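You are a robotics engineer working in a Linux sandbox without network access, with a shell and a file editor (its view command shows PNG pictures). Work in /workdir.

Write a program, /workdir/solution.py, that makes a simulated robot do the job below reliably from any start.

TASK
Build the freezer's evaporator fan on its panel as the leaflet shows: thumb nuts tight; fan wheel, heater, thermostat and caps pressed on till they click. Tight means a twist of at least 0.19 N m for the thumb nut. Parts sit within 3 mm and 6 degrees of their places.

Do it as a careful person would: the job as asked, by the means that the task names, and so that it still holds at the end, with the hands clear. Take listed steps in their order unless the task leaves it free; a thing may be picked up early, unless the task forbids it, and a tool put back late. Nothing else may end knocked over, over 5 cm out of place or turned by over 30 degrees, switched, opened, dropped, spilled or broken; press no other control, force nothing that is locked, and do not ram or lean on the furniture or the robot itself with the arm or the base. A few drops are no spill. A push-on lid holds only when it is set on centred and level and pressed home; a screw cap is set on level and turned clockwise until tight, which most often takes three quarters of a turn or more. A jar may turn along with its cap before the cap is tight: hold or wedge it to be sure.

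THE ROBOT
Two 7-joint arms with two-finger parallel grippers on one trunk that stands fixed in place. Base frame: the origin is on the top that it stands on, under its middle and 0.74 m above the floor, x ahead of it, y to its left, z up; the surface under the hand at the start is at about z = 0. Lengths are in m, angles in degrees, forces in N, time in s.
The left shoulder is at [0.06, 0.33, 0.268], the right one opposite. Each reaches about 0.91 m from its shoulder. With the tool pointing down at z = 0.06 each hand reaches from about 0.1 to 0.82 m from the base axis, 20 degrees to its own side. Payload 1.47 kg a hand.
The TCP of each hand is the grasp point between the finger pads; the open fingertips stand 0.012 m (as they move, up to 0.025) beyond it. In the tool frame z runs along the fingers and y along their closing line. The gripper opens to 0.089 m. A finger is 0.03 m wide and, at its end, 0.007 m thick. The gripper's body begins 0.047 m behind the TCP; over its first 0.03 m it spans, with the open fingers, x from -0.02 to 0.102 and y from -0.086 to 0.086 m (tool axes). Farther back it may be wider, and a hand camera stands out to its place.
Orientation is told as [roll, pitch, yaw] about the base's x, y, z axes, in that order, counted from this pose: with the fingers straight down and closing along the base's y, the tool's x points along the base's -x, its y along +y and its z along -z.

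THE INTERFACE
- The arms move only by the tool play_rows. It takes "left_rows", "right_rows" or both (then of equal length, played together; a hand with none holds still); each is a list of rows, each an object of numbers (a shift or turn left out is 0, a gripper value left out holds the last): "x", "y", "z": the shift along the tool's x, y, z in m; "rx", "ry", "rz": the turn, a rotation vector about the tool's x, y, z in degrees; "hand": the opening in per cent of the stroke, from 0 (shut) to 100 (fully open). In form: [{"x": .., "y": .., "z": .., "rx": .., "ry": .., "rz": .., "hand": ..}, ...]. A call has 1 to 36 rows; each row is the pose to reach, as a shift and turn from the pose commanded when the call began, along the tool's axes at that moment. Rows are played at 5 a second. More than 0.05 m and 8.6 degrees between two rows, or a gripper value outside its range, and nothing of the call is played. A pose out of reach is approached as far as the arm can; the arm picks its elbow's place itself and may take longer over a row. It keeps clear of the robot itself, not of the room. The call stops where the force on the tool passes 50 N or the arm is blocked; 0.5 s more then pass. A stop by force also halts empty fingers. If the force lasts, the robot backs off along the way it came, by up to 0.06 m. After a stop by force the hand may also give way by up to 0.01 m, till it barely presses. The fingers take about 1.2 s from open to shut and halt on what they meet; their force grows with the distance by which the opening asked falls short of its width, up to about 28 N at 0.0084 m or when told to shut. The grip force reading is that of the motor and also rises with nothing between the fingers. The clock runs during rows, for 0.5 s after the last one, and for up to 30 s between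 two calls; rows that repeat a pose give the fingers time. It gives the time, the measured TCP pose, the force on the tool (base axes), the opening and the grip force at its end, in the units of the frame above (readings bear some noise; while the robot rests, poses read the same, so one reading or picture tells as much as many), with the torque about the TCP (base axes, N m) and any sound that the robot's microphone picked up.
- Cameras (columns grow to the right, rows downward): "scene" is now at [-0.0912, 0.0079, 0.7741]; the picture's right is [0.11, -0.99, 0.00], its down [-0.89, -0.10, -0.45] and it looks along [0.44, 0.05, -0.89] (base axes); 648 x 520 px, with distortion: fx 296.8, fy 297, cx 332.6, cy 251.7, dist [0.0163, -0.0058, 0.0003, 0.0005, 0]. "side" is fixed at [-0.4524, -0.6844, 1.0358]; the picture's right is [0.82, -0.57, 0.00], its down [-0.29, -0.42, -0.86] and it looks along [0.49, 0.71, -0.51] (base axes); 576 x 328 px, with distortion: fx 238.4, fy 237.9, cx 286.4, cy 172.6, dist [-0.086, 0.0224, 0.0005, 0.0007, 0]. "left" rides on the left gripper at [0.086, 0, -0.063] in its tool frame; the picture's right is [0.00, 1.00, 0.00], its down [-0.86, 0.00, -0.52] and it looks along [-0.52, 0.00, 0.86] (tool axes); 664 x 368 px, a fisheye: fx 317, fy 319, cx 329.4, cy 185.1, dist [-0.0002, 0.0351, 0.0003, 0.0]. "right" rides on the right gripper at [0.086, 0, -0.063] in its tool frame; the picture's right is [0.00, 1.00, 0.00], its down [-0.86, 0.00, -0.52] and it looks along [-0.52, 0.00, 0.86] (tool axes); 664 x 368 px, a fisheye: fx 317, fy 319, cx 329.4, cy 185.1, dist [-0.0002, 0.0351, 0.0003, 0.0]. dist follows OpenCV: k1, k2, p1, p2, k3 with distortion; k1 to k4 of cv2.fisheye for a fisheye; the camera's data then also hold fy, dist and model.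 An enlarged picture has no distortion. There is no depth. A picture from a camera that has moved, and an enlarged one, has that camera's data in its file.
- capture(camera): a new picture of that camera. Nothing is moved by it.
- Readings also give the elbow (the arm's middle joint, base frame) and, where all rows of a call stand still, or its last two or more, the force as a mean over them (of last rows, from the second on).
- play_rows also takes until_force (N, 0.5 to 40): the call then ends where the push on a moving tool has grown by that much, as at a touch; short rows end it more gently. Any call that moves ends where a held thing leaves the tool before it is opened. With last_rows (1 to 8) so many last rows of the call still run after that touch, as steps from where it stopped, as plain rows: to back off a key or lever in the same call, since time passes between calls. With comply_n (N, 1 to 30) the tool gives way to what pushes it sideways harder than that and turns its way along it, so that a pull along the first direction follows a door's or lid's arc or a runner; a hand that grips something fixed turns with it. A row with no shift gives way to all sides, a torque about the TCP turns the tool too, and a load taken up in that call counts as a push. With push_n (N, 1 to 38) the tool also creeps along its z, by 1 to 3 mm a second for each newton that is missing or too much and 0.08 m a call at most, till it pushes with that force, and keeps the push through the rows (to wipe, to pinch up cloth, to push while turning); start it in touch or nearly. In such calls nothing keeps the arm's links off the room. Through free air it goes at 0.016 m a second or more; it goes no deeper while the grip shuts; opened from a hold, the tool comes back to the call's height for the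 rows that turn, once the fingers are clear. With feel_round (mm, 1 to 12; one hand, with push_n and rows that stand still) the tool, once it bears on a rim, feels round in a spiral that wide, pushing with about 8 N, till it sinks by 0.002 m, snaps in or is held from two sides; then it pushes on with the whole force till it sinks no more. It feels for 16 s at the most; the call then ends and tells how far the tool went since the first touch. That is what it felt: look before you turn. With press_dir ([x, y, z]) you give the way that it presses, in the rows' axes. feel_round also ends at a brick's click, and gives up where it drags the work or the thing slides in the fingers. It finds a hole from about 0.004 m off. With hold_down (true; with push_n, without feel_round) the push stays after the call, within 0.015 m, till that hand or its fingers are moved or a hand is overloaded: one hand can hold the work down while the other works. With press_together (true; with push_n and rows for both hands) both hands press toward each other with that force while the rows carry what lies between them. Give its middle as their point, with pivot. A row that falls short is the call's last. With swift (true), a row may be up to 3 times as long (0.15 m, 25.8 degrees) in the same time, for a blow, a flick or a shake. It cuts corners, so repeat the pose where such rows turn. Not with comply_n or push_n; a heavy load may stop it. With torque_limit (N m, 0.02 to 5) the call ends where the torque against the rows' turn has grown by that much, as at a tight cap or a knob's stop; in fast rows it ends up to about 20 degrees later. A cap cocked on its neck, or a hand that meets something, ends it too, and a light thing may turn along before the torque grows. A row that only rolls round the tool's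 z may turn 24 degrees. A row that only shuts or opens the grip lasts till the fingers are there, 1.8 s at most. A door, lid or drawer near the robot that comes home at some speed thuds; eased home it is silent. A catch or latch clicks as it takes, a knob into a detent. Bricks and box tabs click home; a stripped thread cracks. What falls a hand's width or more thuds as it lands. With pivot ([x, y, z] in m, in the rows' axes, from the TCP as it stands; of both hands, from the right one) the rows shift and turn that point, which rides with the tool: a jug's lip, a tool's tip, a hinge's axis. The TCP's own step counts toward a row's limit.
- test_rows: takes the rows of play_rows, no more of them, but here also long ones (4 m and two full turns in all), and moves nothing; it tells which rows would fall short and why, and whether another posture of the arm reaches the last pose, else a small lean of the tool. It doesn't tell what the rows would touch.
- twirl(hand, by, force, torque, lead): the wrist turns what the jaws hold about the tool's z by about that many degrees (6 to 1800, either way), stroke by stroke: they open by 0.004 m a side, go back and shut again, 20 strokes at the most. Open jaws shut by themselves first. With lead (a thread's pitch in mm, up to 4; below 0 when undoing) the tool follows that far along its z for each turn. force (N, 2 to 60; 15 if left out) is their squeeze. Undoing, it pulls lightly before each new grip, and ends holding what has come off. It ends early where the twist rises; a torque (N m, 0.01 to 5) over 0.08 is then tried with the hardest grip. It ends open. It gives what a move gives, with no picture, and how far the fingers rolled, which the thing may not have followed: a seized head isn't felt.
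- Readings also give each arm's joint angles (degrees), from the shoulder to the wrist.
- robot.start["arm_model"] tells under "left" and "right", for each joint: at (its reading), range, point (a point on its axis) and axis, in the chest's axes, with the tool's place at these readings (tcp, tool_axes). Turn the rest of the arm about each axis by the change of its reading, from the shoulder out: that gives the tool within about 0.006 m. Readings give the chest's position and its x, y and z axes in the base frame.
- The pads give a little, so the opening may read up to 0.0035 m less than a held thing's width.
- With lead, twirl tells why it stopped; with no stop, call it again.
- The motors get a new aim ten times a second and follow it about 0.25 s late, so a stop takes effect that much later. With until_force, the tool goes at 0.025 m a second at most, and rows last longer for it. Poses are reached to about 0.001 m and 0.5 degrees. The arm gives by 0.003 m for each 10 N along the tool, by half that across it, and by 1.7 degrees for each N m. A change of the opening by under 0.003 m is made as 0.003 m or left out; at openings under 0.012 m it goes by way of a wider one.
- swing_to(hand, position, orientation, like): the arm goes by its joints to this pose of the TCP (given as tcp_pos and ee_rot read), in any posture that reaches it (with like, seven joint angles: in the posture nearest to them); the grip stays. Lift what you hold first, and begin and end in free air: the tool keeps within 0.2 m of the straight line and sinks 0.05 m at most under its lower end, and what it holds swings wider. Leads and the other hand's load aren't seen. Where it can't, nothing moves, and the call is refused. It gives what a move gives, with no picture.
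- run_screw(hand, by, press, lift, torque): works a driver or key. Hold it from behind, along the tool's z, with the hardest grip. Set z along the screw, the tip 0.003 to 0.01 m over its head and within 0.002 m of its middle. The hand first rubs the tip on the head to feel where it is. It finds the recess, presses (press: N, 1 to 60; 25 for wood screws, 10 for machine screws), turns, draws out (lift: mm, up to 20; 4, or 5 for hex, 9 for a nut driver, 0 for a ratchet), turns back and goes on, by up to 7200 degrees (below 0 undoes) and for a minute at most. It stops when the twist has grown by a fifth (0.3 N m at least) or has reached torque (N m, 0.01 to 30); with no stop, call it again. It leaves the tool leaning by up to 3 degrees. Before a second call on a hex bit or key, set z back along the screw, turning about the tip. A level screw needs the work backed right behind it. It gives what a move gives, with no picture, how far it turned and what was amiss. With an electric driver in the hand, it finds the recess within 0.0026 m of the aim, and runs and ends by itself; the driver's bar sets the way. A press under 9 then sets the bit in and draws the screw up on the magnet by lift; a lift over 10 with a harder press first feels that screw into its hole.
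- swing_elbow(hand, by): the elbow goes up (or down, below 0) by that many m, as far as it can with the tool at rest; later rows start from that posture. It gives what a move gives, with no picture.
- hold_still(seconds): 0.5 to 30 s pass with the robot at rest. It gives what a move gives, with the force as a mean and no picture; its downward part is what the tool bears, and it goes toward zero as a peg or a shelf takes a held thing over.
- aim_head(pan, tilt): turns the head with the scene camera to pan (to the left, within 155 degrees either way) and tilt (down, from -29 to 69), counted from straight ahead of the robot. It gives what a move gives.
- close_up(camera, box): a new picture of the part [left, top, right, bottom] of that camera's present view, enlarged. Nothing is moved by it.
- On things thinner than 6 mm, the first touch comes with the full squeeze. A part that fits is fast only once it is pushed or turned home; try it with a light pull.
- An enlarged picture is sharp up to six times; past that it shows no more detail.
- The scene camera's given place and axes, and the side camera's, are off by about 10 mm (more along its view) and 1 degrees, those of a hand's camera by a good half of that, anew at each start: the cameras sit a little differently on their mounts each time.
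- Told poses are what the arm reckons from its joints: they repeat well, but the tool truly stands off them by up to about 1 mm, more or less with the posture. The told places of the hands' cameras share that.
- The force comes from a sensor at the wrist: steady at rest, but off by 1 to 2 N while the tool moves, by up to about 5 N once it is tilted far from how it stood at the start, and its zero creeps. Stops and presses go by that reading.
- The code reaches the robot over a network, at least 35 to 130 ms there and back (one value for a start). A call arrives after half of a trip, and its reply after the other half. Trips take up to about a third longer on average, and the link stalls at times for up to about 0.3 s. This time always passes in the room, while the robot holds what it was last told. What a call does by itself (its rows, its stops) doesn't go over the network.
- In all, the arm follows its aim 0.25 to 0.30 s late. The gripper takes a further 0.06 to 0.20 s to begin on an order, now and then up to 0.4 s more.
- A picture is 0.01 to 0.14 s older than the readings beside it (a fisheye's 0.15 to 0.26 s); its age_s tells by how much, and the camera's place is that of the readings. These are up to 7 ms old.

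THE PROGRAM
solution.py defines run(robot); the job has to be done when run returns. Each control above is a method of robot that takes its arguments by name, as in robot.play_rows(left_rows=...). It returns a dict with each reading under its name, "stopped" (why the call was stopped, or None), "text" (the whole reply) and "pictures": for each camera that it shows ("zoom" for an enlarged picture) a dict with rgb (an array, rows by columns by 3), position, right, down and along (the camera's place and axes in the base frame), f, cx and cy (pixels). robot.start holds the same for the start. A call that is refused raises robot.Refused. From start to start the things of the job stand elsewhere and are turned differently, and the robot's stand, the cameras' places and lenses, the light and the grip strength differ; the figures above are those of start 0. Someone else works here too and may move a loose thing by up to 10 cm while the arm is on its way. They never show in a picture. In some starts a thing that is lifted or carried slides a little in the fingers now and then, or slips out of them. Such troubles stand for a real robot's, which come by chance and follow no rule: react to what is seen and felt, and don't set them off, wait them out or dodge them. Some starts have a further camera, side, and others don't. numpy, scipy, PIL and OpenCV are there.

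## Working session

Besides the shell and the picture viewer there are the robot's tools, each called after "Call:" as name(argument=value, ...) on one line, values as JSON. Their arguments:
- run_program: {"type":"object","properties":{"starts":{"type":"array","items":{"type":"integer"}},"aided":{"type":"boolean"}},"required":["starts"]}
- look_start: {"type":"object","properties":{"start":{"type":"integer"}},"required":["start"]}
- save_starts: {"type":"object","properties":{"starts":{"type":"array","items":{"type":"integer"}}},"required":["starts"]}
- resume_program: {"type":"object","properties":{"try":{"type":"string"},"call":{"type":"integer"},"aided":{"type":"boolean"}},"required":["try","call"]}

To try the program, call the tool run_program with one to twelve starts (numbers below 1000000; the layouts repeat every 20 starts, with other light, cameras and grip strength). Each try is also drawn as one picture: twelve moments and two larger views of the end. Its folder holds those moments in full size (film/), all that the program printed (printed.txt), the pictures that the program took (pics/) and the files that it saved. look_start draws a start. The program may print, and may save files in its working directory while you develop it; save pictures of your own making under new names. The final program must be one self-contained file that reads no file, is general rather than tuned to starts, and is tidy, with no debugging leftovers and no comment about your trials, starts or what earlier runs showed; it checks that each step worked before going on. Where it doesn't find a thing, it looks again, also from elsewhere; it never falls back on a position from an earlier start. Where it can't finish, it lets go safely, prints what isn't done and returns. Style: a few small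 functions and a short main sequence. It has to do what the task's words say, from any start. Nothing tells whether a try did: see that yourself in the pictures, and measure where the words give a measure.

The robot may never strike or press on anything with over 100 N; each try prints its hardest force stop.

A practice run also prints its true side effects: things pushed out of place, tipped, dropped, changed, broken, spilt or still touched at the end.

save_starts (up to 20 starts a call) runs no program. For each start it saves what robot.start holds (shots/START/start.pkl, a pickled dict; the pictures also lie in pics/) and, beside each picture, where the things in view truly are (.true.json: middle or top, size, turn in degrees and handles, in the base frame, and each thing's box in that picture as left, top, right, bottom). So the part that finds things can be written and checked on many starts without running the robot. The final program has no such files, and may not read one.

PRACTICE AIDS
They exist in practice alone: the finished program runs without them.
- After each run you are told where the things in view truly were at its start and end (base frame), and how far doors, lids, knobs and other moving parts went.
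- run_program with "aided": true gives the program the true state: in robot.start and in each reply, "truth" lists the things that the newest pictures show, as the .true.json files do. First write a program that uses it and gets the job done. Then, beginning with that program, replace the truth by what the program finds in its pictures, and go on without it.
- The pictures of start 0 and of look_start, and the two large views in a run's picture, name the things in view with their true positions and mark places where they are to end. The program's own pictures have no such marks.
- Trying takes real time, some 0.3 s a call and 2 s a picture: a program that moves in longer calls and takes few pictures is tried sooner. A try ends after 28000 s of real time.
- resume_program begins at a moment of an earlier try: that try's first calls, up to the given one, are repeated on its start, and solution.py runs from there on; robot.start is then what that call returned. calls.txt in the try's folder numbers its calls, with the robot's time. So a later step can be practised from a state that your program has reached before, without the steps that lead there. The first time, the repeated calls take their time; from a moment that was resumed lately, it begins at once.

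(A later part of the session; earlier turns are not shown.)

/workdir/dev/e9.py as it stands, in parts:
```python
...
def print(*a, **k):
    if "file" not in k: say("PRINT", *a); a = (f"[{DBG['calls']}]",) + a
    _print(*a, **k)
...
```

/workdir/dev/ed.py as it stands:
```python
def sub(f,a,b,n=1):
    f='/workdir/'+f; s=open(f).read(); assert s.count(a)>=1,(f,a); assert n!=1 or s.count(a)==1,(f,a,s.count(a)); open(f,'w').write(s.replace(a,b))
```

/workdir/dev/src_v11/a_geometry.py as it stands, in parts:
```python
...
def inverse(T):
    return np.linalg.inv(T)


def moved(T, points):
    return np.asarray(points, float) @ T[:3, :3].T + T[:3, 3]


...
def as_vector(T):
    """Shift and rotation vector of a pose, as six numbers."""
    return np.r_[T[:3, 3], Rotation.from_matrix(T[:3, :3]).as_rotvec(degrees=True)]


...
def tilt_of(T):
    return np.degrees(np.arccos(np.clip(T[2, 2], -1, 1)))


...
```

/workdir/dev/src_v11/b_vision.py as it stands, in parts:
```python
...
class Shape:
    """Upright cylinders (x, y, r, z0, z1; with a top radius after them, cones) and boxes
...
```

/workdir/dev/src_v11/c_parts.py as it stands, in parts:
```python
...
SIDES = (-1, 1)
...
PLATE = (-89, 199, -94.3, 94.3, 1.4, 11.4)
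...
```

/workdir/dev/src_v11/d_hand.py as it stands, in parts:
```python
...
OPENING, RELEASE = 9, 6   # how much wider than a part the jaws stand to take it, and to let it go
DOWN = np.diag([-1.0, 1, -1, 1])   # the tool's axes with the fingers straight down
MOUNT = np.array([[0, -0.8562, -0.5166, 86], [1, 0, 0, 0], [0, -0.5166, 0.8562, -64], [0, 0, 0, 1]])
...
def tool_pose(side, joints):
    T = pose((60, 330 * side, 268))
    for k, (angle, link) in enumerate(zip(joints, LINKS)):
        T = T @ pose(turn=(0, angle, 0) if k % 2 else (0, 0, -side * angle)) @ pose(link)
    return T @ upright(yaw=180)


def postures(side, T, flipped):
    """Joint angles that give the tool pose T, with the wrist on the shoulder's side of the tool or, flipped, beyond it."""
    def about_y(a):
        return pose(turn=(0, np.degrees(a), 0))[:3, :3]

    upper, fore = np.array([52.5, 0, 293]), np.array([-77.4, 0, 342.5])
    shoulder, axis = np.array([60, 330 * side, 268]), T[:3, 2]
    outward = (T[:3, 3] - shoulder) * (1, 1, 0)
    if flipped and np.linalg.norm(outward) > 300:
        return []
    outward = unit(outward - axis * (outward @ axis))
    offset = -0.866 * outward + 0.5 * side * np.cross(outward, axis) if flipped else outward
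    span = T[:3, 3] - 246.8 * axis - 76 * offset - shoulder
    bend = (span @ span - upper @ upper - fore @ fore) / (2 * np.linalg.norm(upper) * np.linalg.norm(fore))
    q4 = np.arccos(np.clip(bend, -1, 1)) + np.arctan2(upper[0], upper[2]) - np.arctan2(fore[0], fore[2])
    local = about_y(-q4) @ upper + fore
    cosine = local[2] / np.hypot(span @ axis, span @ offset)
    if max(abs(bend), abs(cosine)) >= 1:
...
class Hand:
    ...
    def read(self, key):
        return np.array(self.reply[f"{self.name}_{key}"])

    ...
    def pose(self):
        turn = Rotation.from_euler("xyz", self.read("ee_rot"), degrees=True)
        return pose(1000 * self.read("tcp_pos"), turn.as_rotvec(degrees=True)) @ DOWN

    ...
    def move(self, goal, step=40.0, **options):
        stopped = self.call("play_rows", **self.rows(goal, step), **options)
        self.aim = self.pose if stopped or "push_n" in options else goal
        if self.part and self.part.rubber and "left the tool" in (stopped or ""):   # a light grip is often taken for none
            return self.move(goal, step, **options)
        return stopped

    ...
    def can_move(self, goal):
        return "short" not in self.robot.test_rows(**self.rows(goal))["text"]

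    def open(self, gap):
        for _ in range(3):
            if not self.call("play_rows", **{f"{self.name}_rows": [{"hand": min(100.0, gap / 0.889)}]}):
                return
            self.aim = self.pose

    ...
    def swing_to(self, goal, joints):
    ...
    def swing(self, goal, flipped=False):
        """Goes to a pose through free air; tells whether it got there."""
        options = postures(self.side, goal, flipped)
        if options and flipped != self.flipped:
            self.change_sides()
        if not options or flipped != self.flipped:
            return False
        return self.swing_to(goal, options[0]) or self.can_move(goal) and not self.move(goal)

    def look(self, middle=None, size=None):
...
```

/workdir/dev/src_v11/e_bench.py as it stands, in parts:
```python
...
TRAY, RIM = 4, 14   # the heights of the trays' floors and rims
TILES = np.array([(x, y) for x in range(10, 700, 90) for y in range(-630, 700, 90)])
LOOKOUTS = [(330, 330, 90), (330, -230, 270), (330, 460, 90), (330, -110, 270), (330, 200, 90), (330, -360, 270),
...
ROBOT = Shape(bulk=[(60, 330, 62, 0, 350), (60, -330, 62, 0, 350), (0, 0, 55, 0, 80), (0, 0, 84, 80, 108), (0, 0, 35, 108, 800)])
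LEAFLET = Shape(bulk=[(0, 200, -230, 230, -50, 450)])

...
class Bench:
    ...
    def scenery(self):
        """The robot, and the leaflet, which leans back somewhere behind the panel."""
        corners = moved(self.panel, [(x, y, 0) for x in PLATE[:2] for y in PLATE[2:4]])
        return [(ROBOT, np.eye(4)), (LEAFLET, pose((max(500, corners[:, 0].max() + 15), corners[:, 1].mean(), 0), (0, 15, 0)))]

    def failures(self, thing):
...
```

View /workdir/viz/a.png

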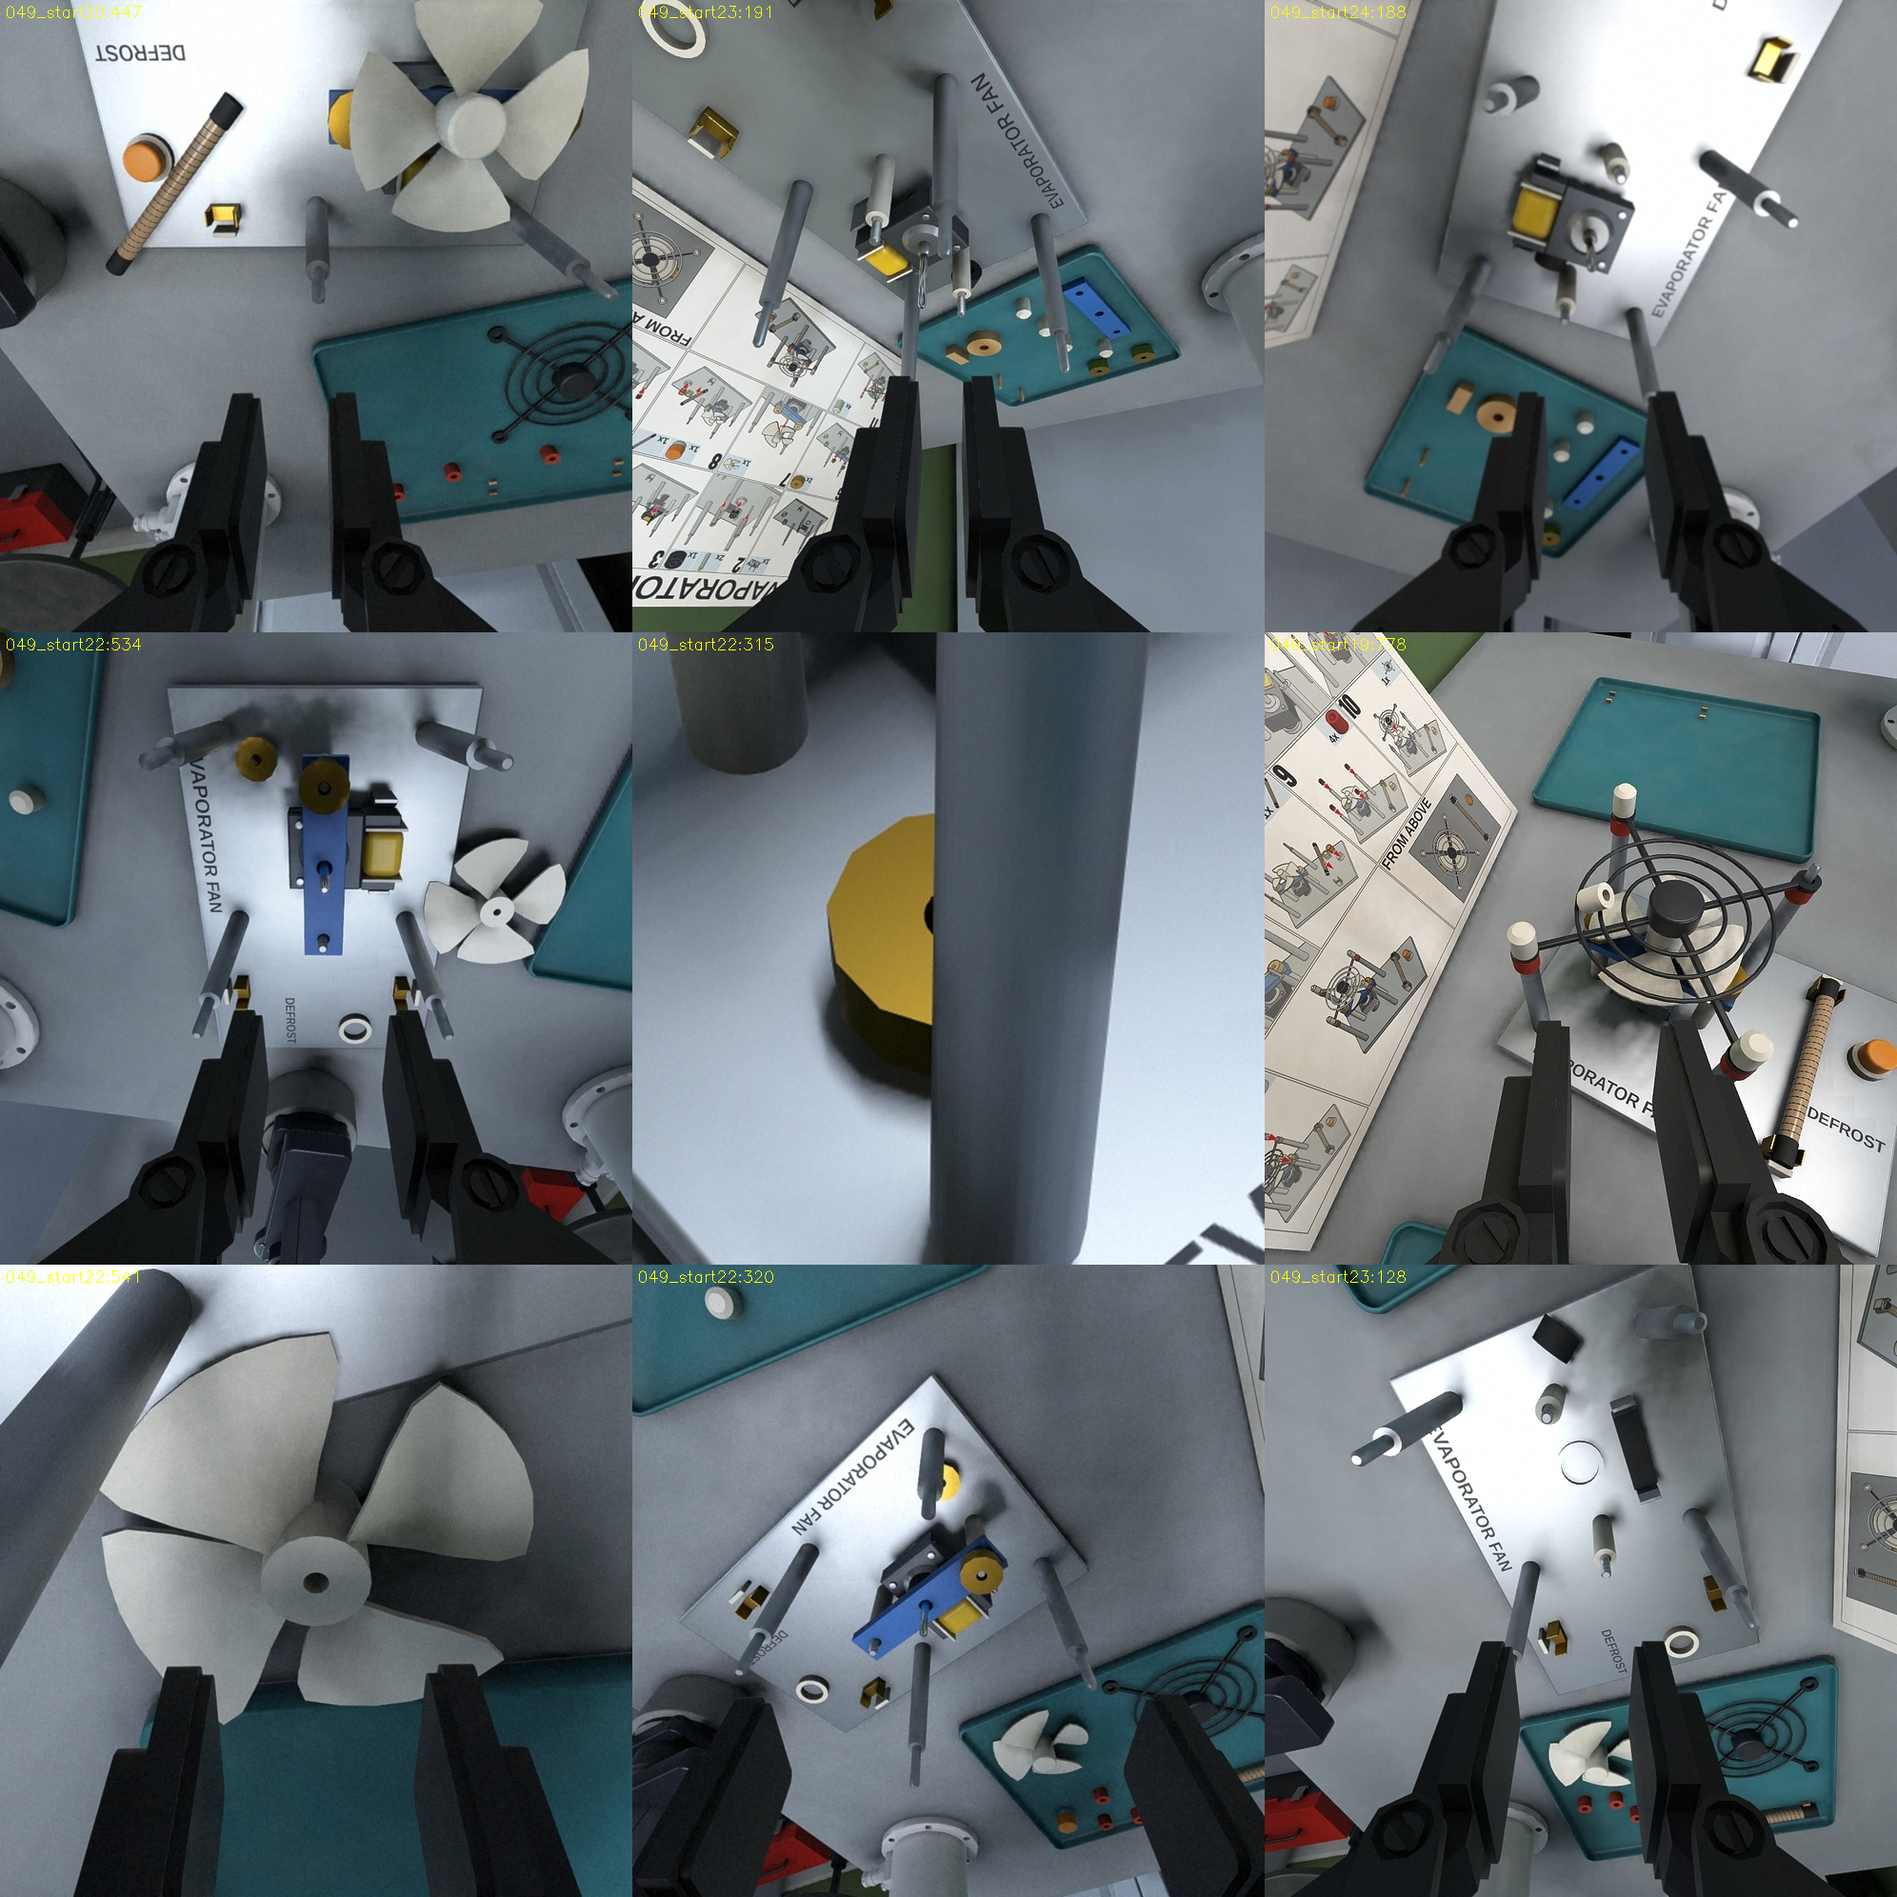

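```bash
cd /workdir && cat dev/slips.py | head -30; python3 dev/slips.py 2>&1 | tail -50; grep -n "stops so far" runs/049_start22/log.txt | head -2 | cut -c1-250;  grep -n "stops so far: 2" runs/049_start22/log.txt | head -1 | cut -c1-250
```

```text
import glob,re
for f in sorted(glob.glob('runs/0*/log.txt')):
    ls=[l for l in open(f).read().split('\n') if re.match(r'\[\d+ \d+s\] (play_rows|swing_to|twirl|PRINT)',l)]
    if re.match(r'runs/0(3[5789])',f): continue
    for i,l in enumerate(ls):
        if 'slipped out' in l:
            j=max((k for k in range(i) if "'until_force': 9" in ls[k]),default=None)
            if j is None: continue
            t=lambda l:int(re.match(r'\[\d+ (\d+)s',l)[1])
            print(f.split('/')[1], l.split('PRINT')[1].split(':')[0].strip(), 'moves after lift',i-1-j,'dt',t(ls[i-1])-t(ls[j-1]), '|', re.sub(' +',' ',ls[i-1])[:75])
044_start14 thumb nut moves after lift 7 dt 20 | [254 444s] play_rows left [351.2 62.8 121. ] [0.0, 0.0, 178.6] F [-0.1, -0.
044_start14 thumb nut moves after lift 5 dt 12 | [304 700s] play_rows left [246.7 410.2 144.5] [-0.1, -0.1, -0.1] F [-0.4, 0
044_start14 thermostat moves after lift 10 dt 22 | [421 1080s] play_rows right [137.7 37.3 244.6] [0.3, 0.2, -32.0] F [-0.1, 0
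044_start14 grommet moves after lift 13 dt 34 | [542 1415s] play_rows right [369.6 124.8 245. ] [-0.4, 0.0, -142.0] F [-0.2
044_start14 cap moves after lift 11 dt 24 | [784 1858s] play_rows left [361.4 150. 245.1] [-0.2, 0.2, -161.9] F [-0.2, 
044_start15 thumb nut moves after lift 5 dt 11 | [342 727s] play_rows left [308.9 453.2 184.7] [0.0, 0.2, -105.0] F [-0.5, -
044_start15 heater moves after lift 5 dt 12 | [548 1670s] play_rows right [216.1 4.3 245.4] [-0.4, 0.1, -100.6] F [0.4, -
044_start15 grommet moves after lift 13 dt 35 | [632 1806s] play_rows right [391.8 -95.4 176.5] [0.1, 1.5, 154.6] F [0.2, -
044_start15 guard moves after lift 6 dt 14 | [797 2118s] play_rows right [346.9 -35.5 245.3] [0.0, -0.1, -130.3] F [0.2,
044_start15 cap moves after lift 5 dt 11 | [920 2334s] play_rows left [297.6 327. 230.1] [0.0, 0.0, -150.0] F [-0.2, -
044_start16 thermostat moves after lift 6 dt 15 | [402 965s] play_rows right [194.2 0.1 83. ] [0.0, 0.5, -26.2] F [0.3, 0.1, 
044_start16 heater moves after lift 6 dt 13 | [438 1017s] play_rows right [ 319. -150.8 244.7] [-0.3, -0.4, -86.3] F [0.4
044_start16 guard moves after lift 6 dt 14 | [622 1278s] play_rows right [ 398.1 -102.9 244.8] [0.1, 0.1, -176.5] F [0.0
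044_start16 cap moves after lift 11 dt 24 | [687 1404s] play_rows left [376.3 179.9 245.6] [-0.2, 0.2, -156.6] F [0.1, 
044_start16 cap moves after lift 5 dt 10 | [806 1698s] play_rows left [375.4 175.2 205.4] [0.1, 0.0, -75.0] F [-0.4, -
044_start17 grommet moves after lift 8 dt 25 | [466 1106s] play_rows right [347.4 180.6 244.6] [-0.4, 0.2, -117.6] F [0.4,
044_start17 grommet moves after lift 9 dt 28 | [513 1218s] play_rows right [346.1 180.7 244.9] [0.1, 0.4, -118.0] F [0.5, 
044_start17 guard moves after lift 5 dt 12 | [741 1722s] play_rows right [320.8 94.9 245.2] [0.0, 0.3, -168.0] F [0.4, -
049_start18 thumb nut moves after lift 6 dt 18 | [257 450s] play_rows left [312.1 167.8 244.7] [-0.3, 0.2, 161.7] F [0.0, 0.
049_start18 thumb nut moves after lift 5 dt 15 | [414 1034s] play_rows right [245. 26.7 245.1] [0.2, -0.1, -73.4] F [0.1, -0
049_start18 grommet moves after lift 13 dt 35 | [714 1706s] play_rows right [200. -21.6 244.6] [-0.5, -0.1, -37.7] F [-0.3,
049_start18 guard moves after lift 6 dt 16 | [803 1874s] play_rows right [284.9 5.1 204. ] [-0.3, 0.2, -117.6] F [-0.4, 
049_start19 spacer moves after lift 7 dt 17 | [47 130s] play_rows left [375.1 142.7 150.6] [0.1, -0.2, -146.3] F [-0.1, -
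049_start19 heater moves after lift 5 dt 10 | [465 1047s] play_rows right [ 418.3 -280.9 187.9] [0.0, 0.1, 179.6] F [0.6,
049_start19 guard moves after lift 7 dt 20 | [653 1312s] play_rows right [331.1 149.3 180.9] [0.0, -0.2, -161.7] F [0.6,
049_start19 cap moves after lift 6 dt 15 | [712 1396s] play_rows left [362.4 154.9 245. ] [-0.2, 0.2, 124.2] F [0.2, -
049_start20 spacer moves after lift 6 dt 13 | [72 162s] play_rows left [282. 65.7 244.8] [0.5, 0.2, 91.9] F [0.0, -0.1, 0
049_start20 heater moves after lift 6 dt 14 | [446 1057s] play_rows right [231.6 -27.8 245. ] [0.3, -0.5, -103.2] F [0.2,
049_start20 grommet moves after lift 7 dt 22 | [528 1269s] play_rows right [391.3 64.2 199. ] [0.2, 0.0, -158.0] F [-0.3, 
049_start20 grommet moves after lift 8 dt 24 | [561 1339s] play_rows right [364.5 -59.3 245.2] [0.0, -0.3, 156.7] F [0.2, 
049_start20 guard moves after lift 6 dt 14 | [709 1598s] play_rows right [331.2 -18.1 245.2] [-0.1, -0.1, 167.1] F [0.6,
049_start20 cap moves after lift 5 dt 11 | [849 1832s] play_rows left [256.5 412.4 208.9] [0.0, 0.0, 0.0] F [0.0, 0.1,
049_start20 cap moves after lift 5 dt 11 | [908 1960s] play_rows left [257. 412.6 146.8] [0.1, -0.2, -45.2] F [-0.1, 0
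049_start21 spacer moves after lift 5 dt 11 | [40 115s] play_rows left [433.6 393.2 200.6] [0.1, 0.0, 179.9] F [0.1, 0.0,
049_start21 bush moves after lift 6 dt 23 | [128 300s] play_rows left [211.4 42.5 244.6] [0.6, -0.2, -11.9] F [0.1, -0.
049_start21 thumb nut moves after lift 6 dt 18 | [294 577s] play_rows left [231.6 210.1 245. ] [0.6, -0.3, 53.3] F [0.5, -0.
049_start21 thermostat moves after lift 6 dt 16 | [467 1211s] play_rows right [371.3 111. 83.7] [0.2, 0.1, -156.9] F [-1.1, 0
049_start21 guard moves after lift 5 dt 12 | [700 1562s] play_rows right [212.7 42.3 245.4] [-0.1, -0.2, -62.0] F [-0.4,
049_start22 thumb nut moves after lift 6 dt 15 | [241 383s] play_rows left [328. 87.2 244.7] [-0.1, -0.1, -164.1] F [0.4, -0
049_start22 fan wheel moves after lift 6 dt 15 | [524 1983s] play_rows right [283.1 -10.8 245. ] [0.1, 0.0, -139.2] F [-0.1,
049_start22 heater moves after lift 6 dt 13 | [885 2825s] play_rows right [227.2 -86.4 244.7] [0.2, -0.2, -79.8] F [-0.1,
049_start22 guard moves after lift 6 dt 14 | [1080 3101s] play_rows right [351.4 -91.9 244.7] [0.0, 0.1, -169.6] F [-0.3
049_start23 bush moves after lift 8 dt 24 | [112 218s] play_rows left [291.8 86.1 244.8] [-0.9, 0.0, -111.5] F [-0.4, -
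049_start24 bush moves after lift 8 dt 24 | [172 318s] play_rows left [372.5 86.3 244.7] [0.3, -0.3, 121.7] F [-0.1, 0.
049_start25 spacer moves after lift 7 dt 17 | [77 162s] play_rows left [365.5 70.7 149.7] [0.0, -0.1, 109.1] F [-0.2, 0.0
049_start25 thumb nut moves after lift 6 dt 16 | [244 387s] play_rows left [399.1 192.2 245.3] [-0.3, 0.0, 143.5] F [0.3, 0.
049_start25 thumb nut moves after lift 10 dt 21 | [321 716s] play_rows left [365.6 70.2 244.7] [0.1, -0.5, 53.8] F [0.3, 0.8,
049_start25 thermostat moves after lift 11 dt 24 | [507 1335s] play_rows right [243.7 -86.6 245.1] [0.1, 0.7, -25.8] F [-0.2, 
049_start25 grommet moves after lift 13 dt 34 | [674 1646s] play_rows right [479.1 12.5 245. ] [-1.7, -0.2, 134.2] F [-0.2,
049_start25 guard moves after lift 6 dt 15 | [839 1946s] play_rows right [414.9 -7.9 244.6] [-0.3, 0.3, -160.9] F [-0.4,
```

```bash
cd /workdir && python3 dev/slips.py 2>&1 | grep -vE "^04[349]_" | cut -c1-130; echo; for f in runs/04[01]_*/printed.txt; do grep -H . $f | grep -v "is built" | sed 's#runs/##; s#/printed.txt##'; done | head -30; grep -nE "force on the tool|blocked|force stop" runs/049_start22/log.txt | grep -v TOUCH | head -5 | cut -c1-260
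```

```text
027_start1 grommet moves after lift 3 dt 18 | [685 1374s] play_rows right [261.5 119.3 245.1] [-0.1, 0.0, -107.3] F [0.1,
027_start1 guard moves after lift 1 dt 5 | [746 1469s] play_rows right [ 426.5 -239.3 242.8] [0.0, 0.2, -165.4] F [-0.
027_start2 bush moves after lift 3 dt 16 | [203 313s] play_rows left [286.9 38.1 245.2] [0.2, 0.1, 165.0] F [-0.2, 0.1
027_start2 bush moves after lift 3 dt 15 | [237 371s] play_rows left [287. 38.2 245.4] [0.0, -0.1, 165.4] F [0.0, -0.1
027_start2 bush moves after lift 3 dt 16 | [271 429s] play_rows left [287.1 37.7 244.9] [0.1, 0.0, 165.2] F [0.2, -0.2
027_start2 bush moves after lift 3 dt 16 | [305 487s] play_rows left [287. 37.8 244.9] [-0.1, -0.1, 165.2] F [-0.3, 0.
027_start2 bush moves after lift 3 dt 15 | [339 544s] play_rows left [287.3 38.2 244.6] [0.0, -0.1, 165.4] F [0.1, -0.
027_start2 bush moves after lift 3 dt 15 | [373 602s] play_rows left [286.8 38.1 244.9] [0.1, 0.0, 165.8] F [-0.1, -0.
027_start2 bush moves after lift 3 dt 16 | [407 660s] play_rows left [286.9 37.6 244.8] [0.0, 0.0, 165.2] F [-0.4, -0.
027_start2 bush moves after lift 3 dt 15 | [441 717s] play_rows left [286.5 38.7 245.3] [0.1, -0.3, 165.4] F [-0.4, 0.
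029_start19 thumb nut moves after lift 1 dt 4 | [231 395s] play_rows left [274.3 549.2 242.3] [0.1, 0.1, -84.9] F [-0.2, -0
029_start19 grommet moves after lift 24 dt 83 | [712 1376s] play_rows right [255.2 101.7 167.2] [0.0, 0.1, -31.6] F [0.6, 0
029_start27 motor moves after lift 1 dt 3 | [137 254s] play_rows left [358.4 306.6 244.9] [-0.3, 0.1, 96.3] F [-0.5, -0
034_start25 grommet moves after lift 8 dt 24 | [594 1219s] play_rows right [351.9 5. 245.1] [0.2, 0.0, 149.0] F [0.0, -0.1
034_start25 grommet moves after lift 8 dt 24 | [654 1321s] play_rows right [351.6 5.5 245.3] [0.1, 0.3, 148.8] F [-0.2, 0.
034_start32 grommet moves after lift 3 dt 14 | [553 1146s] play_rows right [360.2 27.2 244.3] [-0.2, -0.5, 173.0] F [0.8, 
036_start41 thumb nut moves after lift 1 dt 5 | [295 667s] play_rows left [316.5 442.5 234.1] [0.2, 0.0, -89.9] F [-0.3, -0
040_start60 guard moves after lift 1 dt 5 | [582 1211s] play_rows right [ 426.4 -240.1 244.1] [-0.1, 0.1, -179.8] F [0.
040_start63 thumb nut moves after lift 1 dt 5 | [234 404s] play_rows left [254. 421.8 205.7] [0.1, -0.1, -74.9] F [-0.3, -0
040_start67 thumb nut moves after lift 1 dt 5 | [319 721s] play_rows left [210. 428.9 186.2] [0.2, -0.1, 0.3] F [-0.2, -0.4
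040_start68 thermostat moves after lift 4 dt 12 | [368 911s] play_rows right {'until_force': 6} [386.5 -91.5 60. ] [0.3, 0.4,
042_start76 spacer moves after lift 7 dt 22 | [48 126s] play_rows left {'until_force': 6} [415.1 40.5 105.7] [0.1, -0.3, 
042_start79 spacer moves after lift 9 dt 28 | [80 184s] play_rows left [282.8 163.3 104.3] [0.2, -0.5, 88.5] F [0.2, 0.2,
042_start79 thumb nut moves after lift 1 dt 4 | [246 449s] play_rows left [273.3 547.9 205.4] [0.1, 0.3, -90.0] F [0.1, -0.
042_start79 guard moves after lift 2 dt 8 | [783 1564s] swing_to right [320.4 160.1 246.4] [-0.3, -0.1, -164.2] F [0.0,

040_start60:[582] guard: the part slipped out of the fingers
040_start61:[218] strap: the part sits askew
040_start61:[398] thermostat: the part is not where it was
040_start63:[234] thumb nut: the part slipped out of the fingers
040_start64:[666] cap: the part is not where it was
040_start65:[283] thumb nut: the part is not where it was
040_start67:[130] motor: the part has shifted too far in the fingers
040_start67:[319] thumb nut: the part slipped out of the fingers
040_start67:[327] thumb nut: the part is not where it was
040_start67:[426] thermostat: things no longer lie as they did
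040_start68:[368] thermostat: the part slipped out of the fingers
040_start69:[155] bush: the fingers missed the part
040_start70:[571] grommet: things no longer lie as they did
040_start71:[90] bush: the part is not where it was
041_start72:grommet: something is in the way
041_start74:bush: the fingers missed the part
041_start75:thumb nut: things no longer lie as they did
041_start76:grommet: something is in the way
041_start78:thermostat: things no longer lie as they did
041_start79:thermostat: the arm can't get there
041_start82:grommet: the part slipped out of the fingers
041_start82:grommet: the part is not on its seat
041_start82:guard: the part slipped out of the fingers
653:[453 1666s] swing_to right  [ 649.  -690.6  244.1] [-0.7, 4.9, 170.7] F [-1.4, 0.5, 0.8] gap 22.8 [-35  47   6  47  -2  82 -22] stopped (right hand): the force on the tool passed its limit at 68 N (the readings are from after the stop)
654:[455 1667s] play_rows right  [ 648.1 -695.   247.1] [0.1, 4.5, 171.1] F [-10.8, 1.3, 2.1] gap 22.8  stopped in row 2 (right hand): the force on the tool passed its limit at 72 N (the readings are from after the stop)
```

```bash
cd /workdir && python3 - <<'E'
exec(open('/workdir/dev/ed.py').read())
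sub('src/e_bench.py','''for y in range(-630, 700, 90)])''','''for y in range(-540, 700, 90)])''')
sub('src/e_bench.py','''LEAFLET = Shape(''','''ROOM = Shape(bulk=[(WALL, 2000, -2000, 2000, -50, 2000), (-2000, 2000, FREEZER, 2000, -50, 2000)])
LEAFLET = Shape(''')
sub('src/e_bench.py','''        """The robot, and the leaflet, which leans back somewhere behind the panel."""
        corners = moved(self.panel, [(x, y, 0) for x in PLATE[:2] for y in PLATE[2:4]])
        return [(ROBOT, np.eye(4)), (LEAFLET, pose((max(500, corners[:, 0].max() + 15), corners[:, 1].mean(), 0), (0, 15, 0)))]
''','''        """The robot, the room, and the leaflet, which leans back behind the panel and the trays."""
        corners = moved(self.panel, [(x, y, 0) for x in PLATE[:2] for y in PLATE[2:4]])
        rims = [moved(T, (a * i, b * j, 0))[0] for a, b, T in self.trays.values() for i in SIDES for j in SIDES]
        foot = max(corners[:, 0].max() + 15, min(max(rims, default=0), 500))
        return [(ROBOT, np.eye(4)), (ROOM, np.eye(4)), (LEAFLET, pose((foot, corners[:, 1].mean(), 0), (0, 15, 0)))]
''')
sub('src/d_hand.py','''DOWN = np.diag''','''WALL, FREEZER = 685, 715   # the x of the wall ahead and the y of the freezer on the left, at their nearest
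DOWN = np.diag''')
sub('src/d_hand.py','''def postures(side, T, flipped):''','''def wrist_is_clear(T):
    """Whether the wrist keeps off the wall and the freezer when the tool has this pose."""
    return bool((moved(T, (0, 0, -246.8))[:2] < (WALL - 90, FREEZER - 90)).all())


def postures(side, T, flipped):''')
sub('src/d_hand.py','''    if flipped and np.linalg.norm(outward) > 300:
''','''    if flipped and np.linalg.norm(outward) > 300 or not wrist_is_clear(T):
''')
sub('src/d_hand.py','''        return self.swing_to(goal, options[0]) or self.can_move(goal) and not self.move(goal)
''','''        by_joints = (tool_pose(self.side, q) for q in np.linspace(self.read("joint angles"), options[0], 9)[1:])
        straight = (self.aim @ pose(v[:3], v[3:]) for v in np.linspace(0, as_vector(inverse(self.aim) @ goal), 9)[1:])
        return (all(map(wrist_is_clear, by_joints)) and self.swing_to(goal, options[0])
                or all(map(wrist_is_clear, straight)) and self.can_move(goal) and not self.move(goal))
''')
E
cat > /tmp/t1.py <<'E'
exec(open('/workdir/dev/lib.py').read())
import re
# all swings in earlier normal runs: would any have been barred?
n=bad=0; worst=[]
for f in sorted(glob.glob('/workdir/runs/04[02349]_*/log.txt')):
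    last={}
    for l in open(f):
        m=re.match(r'\[(\d+) \d+s\] swing_to (left|right).*gap [\d.]+ \[([-\d ]+)\]',l)
        if not m: continue
        q=np.array(m[3].split(),float); side=1 if m[2]=='left' else -1
        if side in last:
            W=np.array([moved(tool_pose(side,x),(0,0,-246.8)) for x in np.linspace(last[side],q,9)]); n+=1
            if W[1:,1].max()>600 or W[1:,0].max()>570: print(f.split('/')[-2],m[1],m[2],W[:,:2].max(0).round(),W[-1].round(),round(180-tilt_of(tool_pose(side,q))))
        last[side]=q
print(n)
E
python3 /tmp/t1.py
```

```text
042_start79 316 left [592. 589.] [592. 513. 365.] 60
043_start2 750 left [462. 614.] [426. 614. 365.] 60
043_start2 757 left [426. 614.] [378. 375. 491.] 0
044_start11 1008 left [609. 297.] [609. 286. 493.] 0
044_start11 1011 left [609. 286.] [521. 126. 491.] 0
044_start13 747 right [573.  24.] [552.  24. 491.] 1
044_start13 750 right [573.  24.] [ 242. -522.  547.] 0
044_start13 768 right [632. -94.] [632. -94. 494.] 0
044_start13 771 right [632.  -9.] [580.  -9. 494.] 0
044_start13 775 right [591.  -9.] [ 242. -522.  547.] 0
044_start15 451 right [ 588. -606.] [ 588. -675.  475.] 20
044_start15 454 right [ 605. -217.] [ 272. -217.  492.] 0
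049_start18 355 left [676. 498.] [676. 369. 365.] 60
049_start18 362 left [676. 450.] [365. 400. 494.] 0
049_start18 372 right [575. 316.] [294. 316. 465.] 24
049_start18 382 right [592. 316.] [ 522. -329.  467.] 25
049_start19 893 left [585. 519.] [ 439. -212.  473.] 20
049_start22 450 right [ 610. -519.] [ 610. -673.  489.] 0
049_start22 453 right [ 628. -673.] [ 628. -690.  489.] 5
049_start22 456 right [ 647. -674.] [ 647. -674.  490.] 0
049_start22 463 right [ 647. -518.] [ 239. -518.  552.] 1
049_start22 464 right [ 638. -518.] [ 638. -664.  493.] 1
049_start22 468 right [ 642. -226.] [ 331. -226.  488.] 1
049_start23 216 left [574. 519.] [ 370. -277.  493.] 0
049_start23 219 left [576. 522.] [242. 522. 547.] 0
049_start24 242 left [310. 626.] [213. 626. 444.] 35
049_start24 245 left [239. 626.] [239. 518. 552.] 1
049_start25 341 left [344. 689.] [344. 689. 438.] 55
049_start25 344 left [344. 695.] [318. 695. 461.] 55
049_start25 347 left [318. 696.] [124. 608. 369.] 60
049_start25 354 left [362. 608.] [362. 412. 494.] 1
049_start25 366 left [672. 479.] [672. 444. 370.] 60
049_start25 373 left [672. 471.] [362. 412. 495.] 1
5193
```

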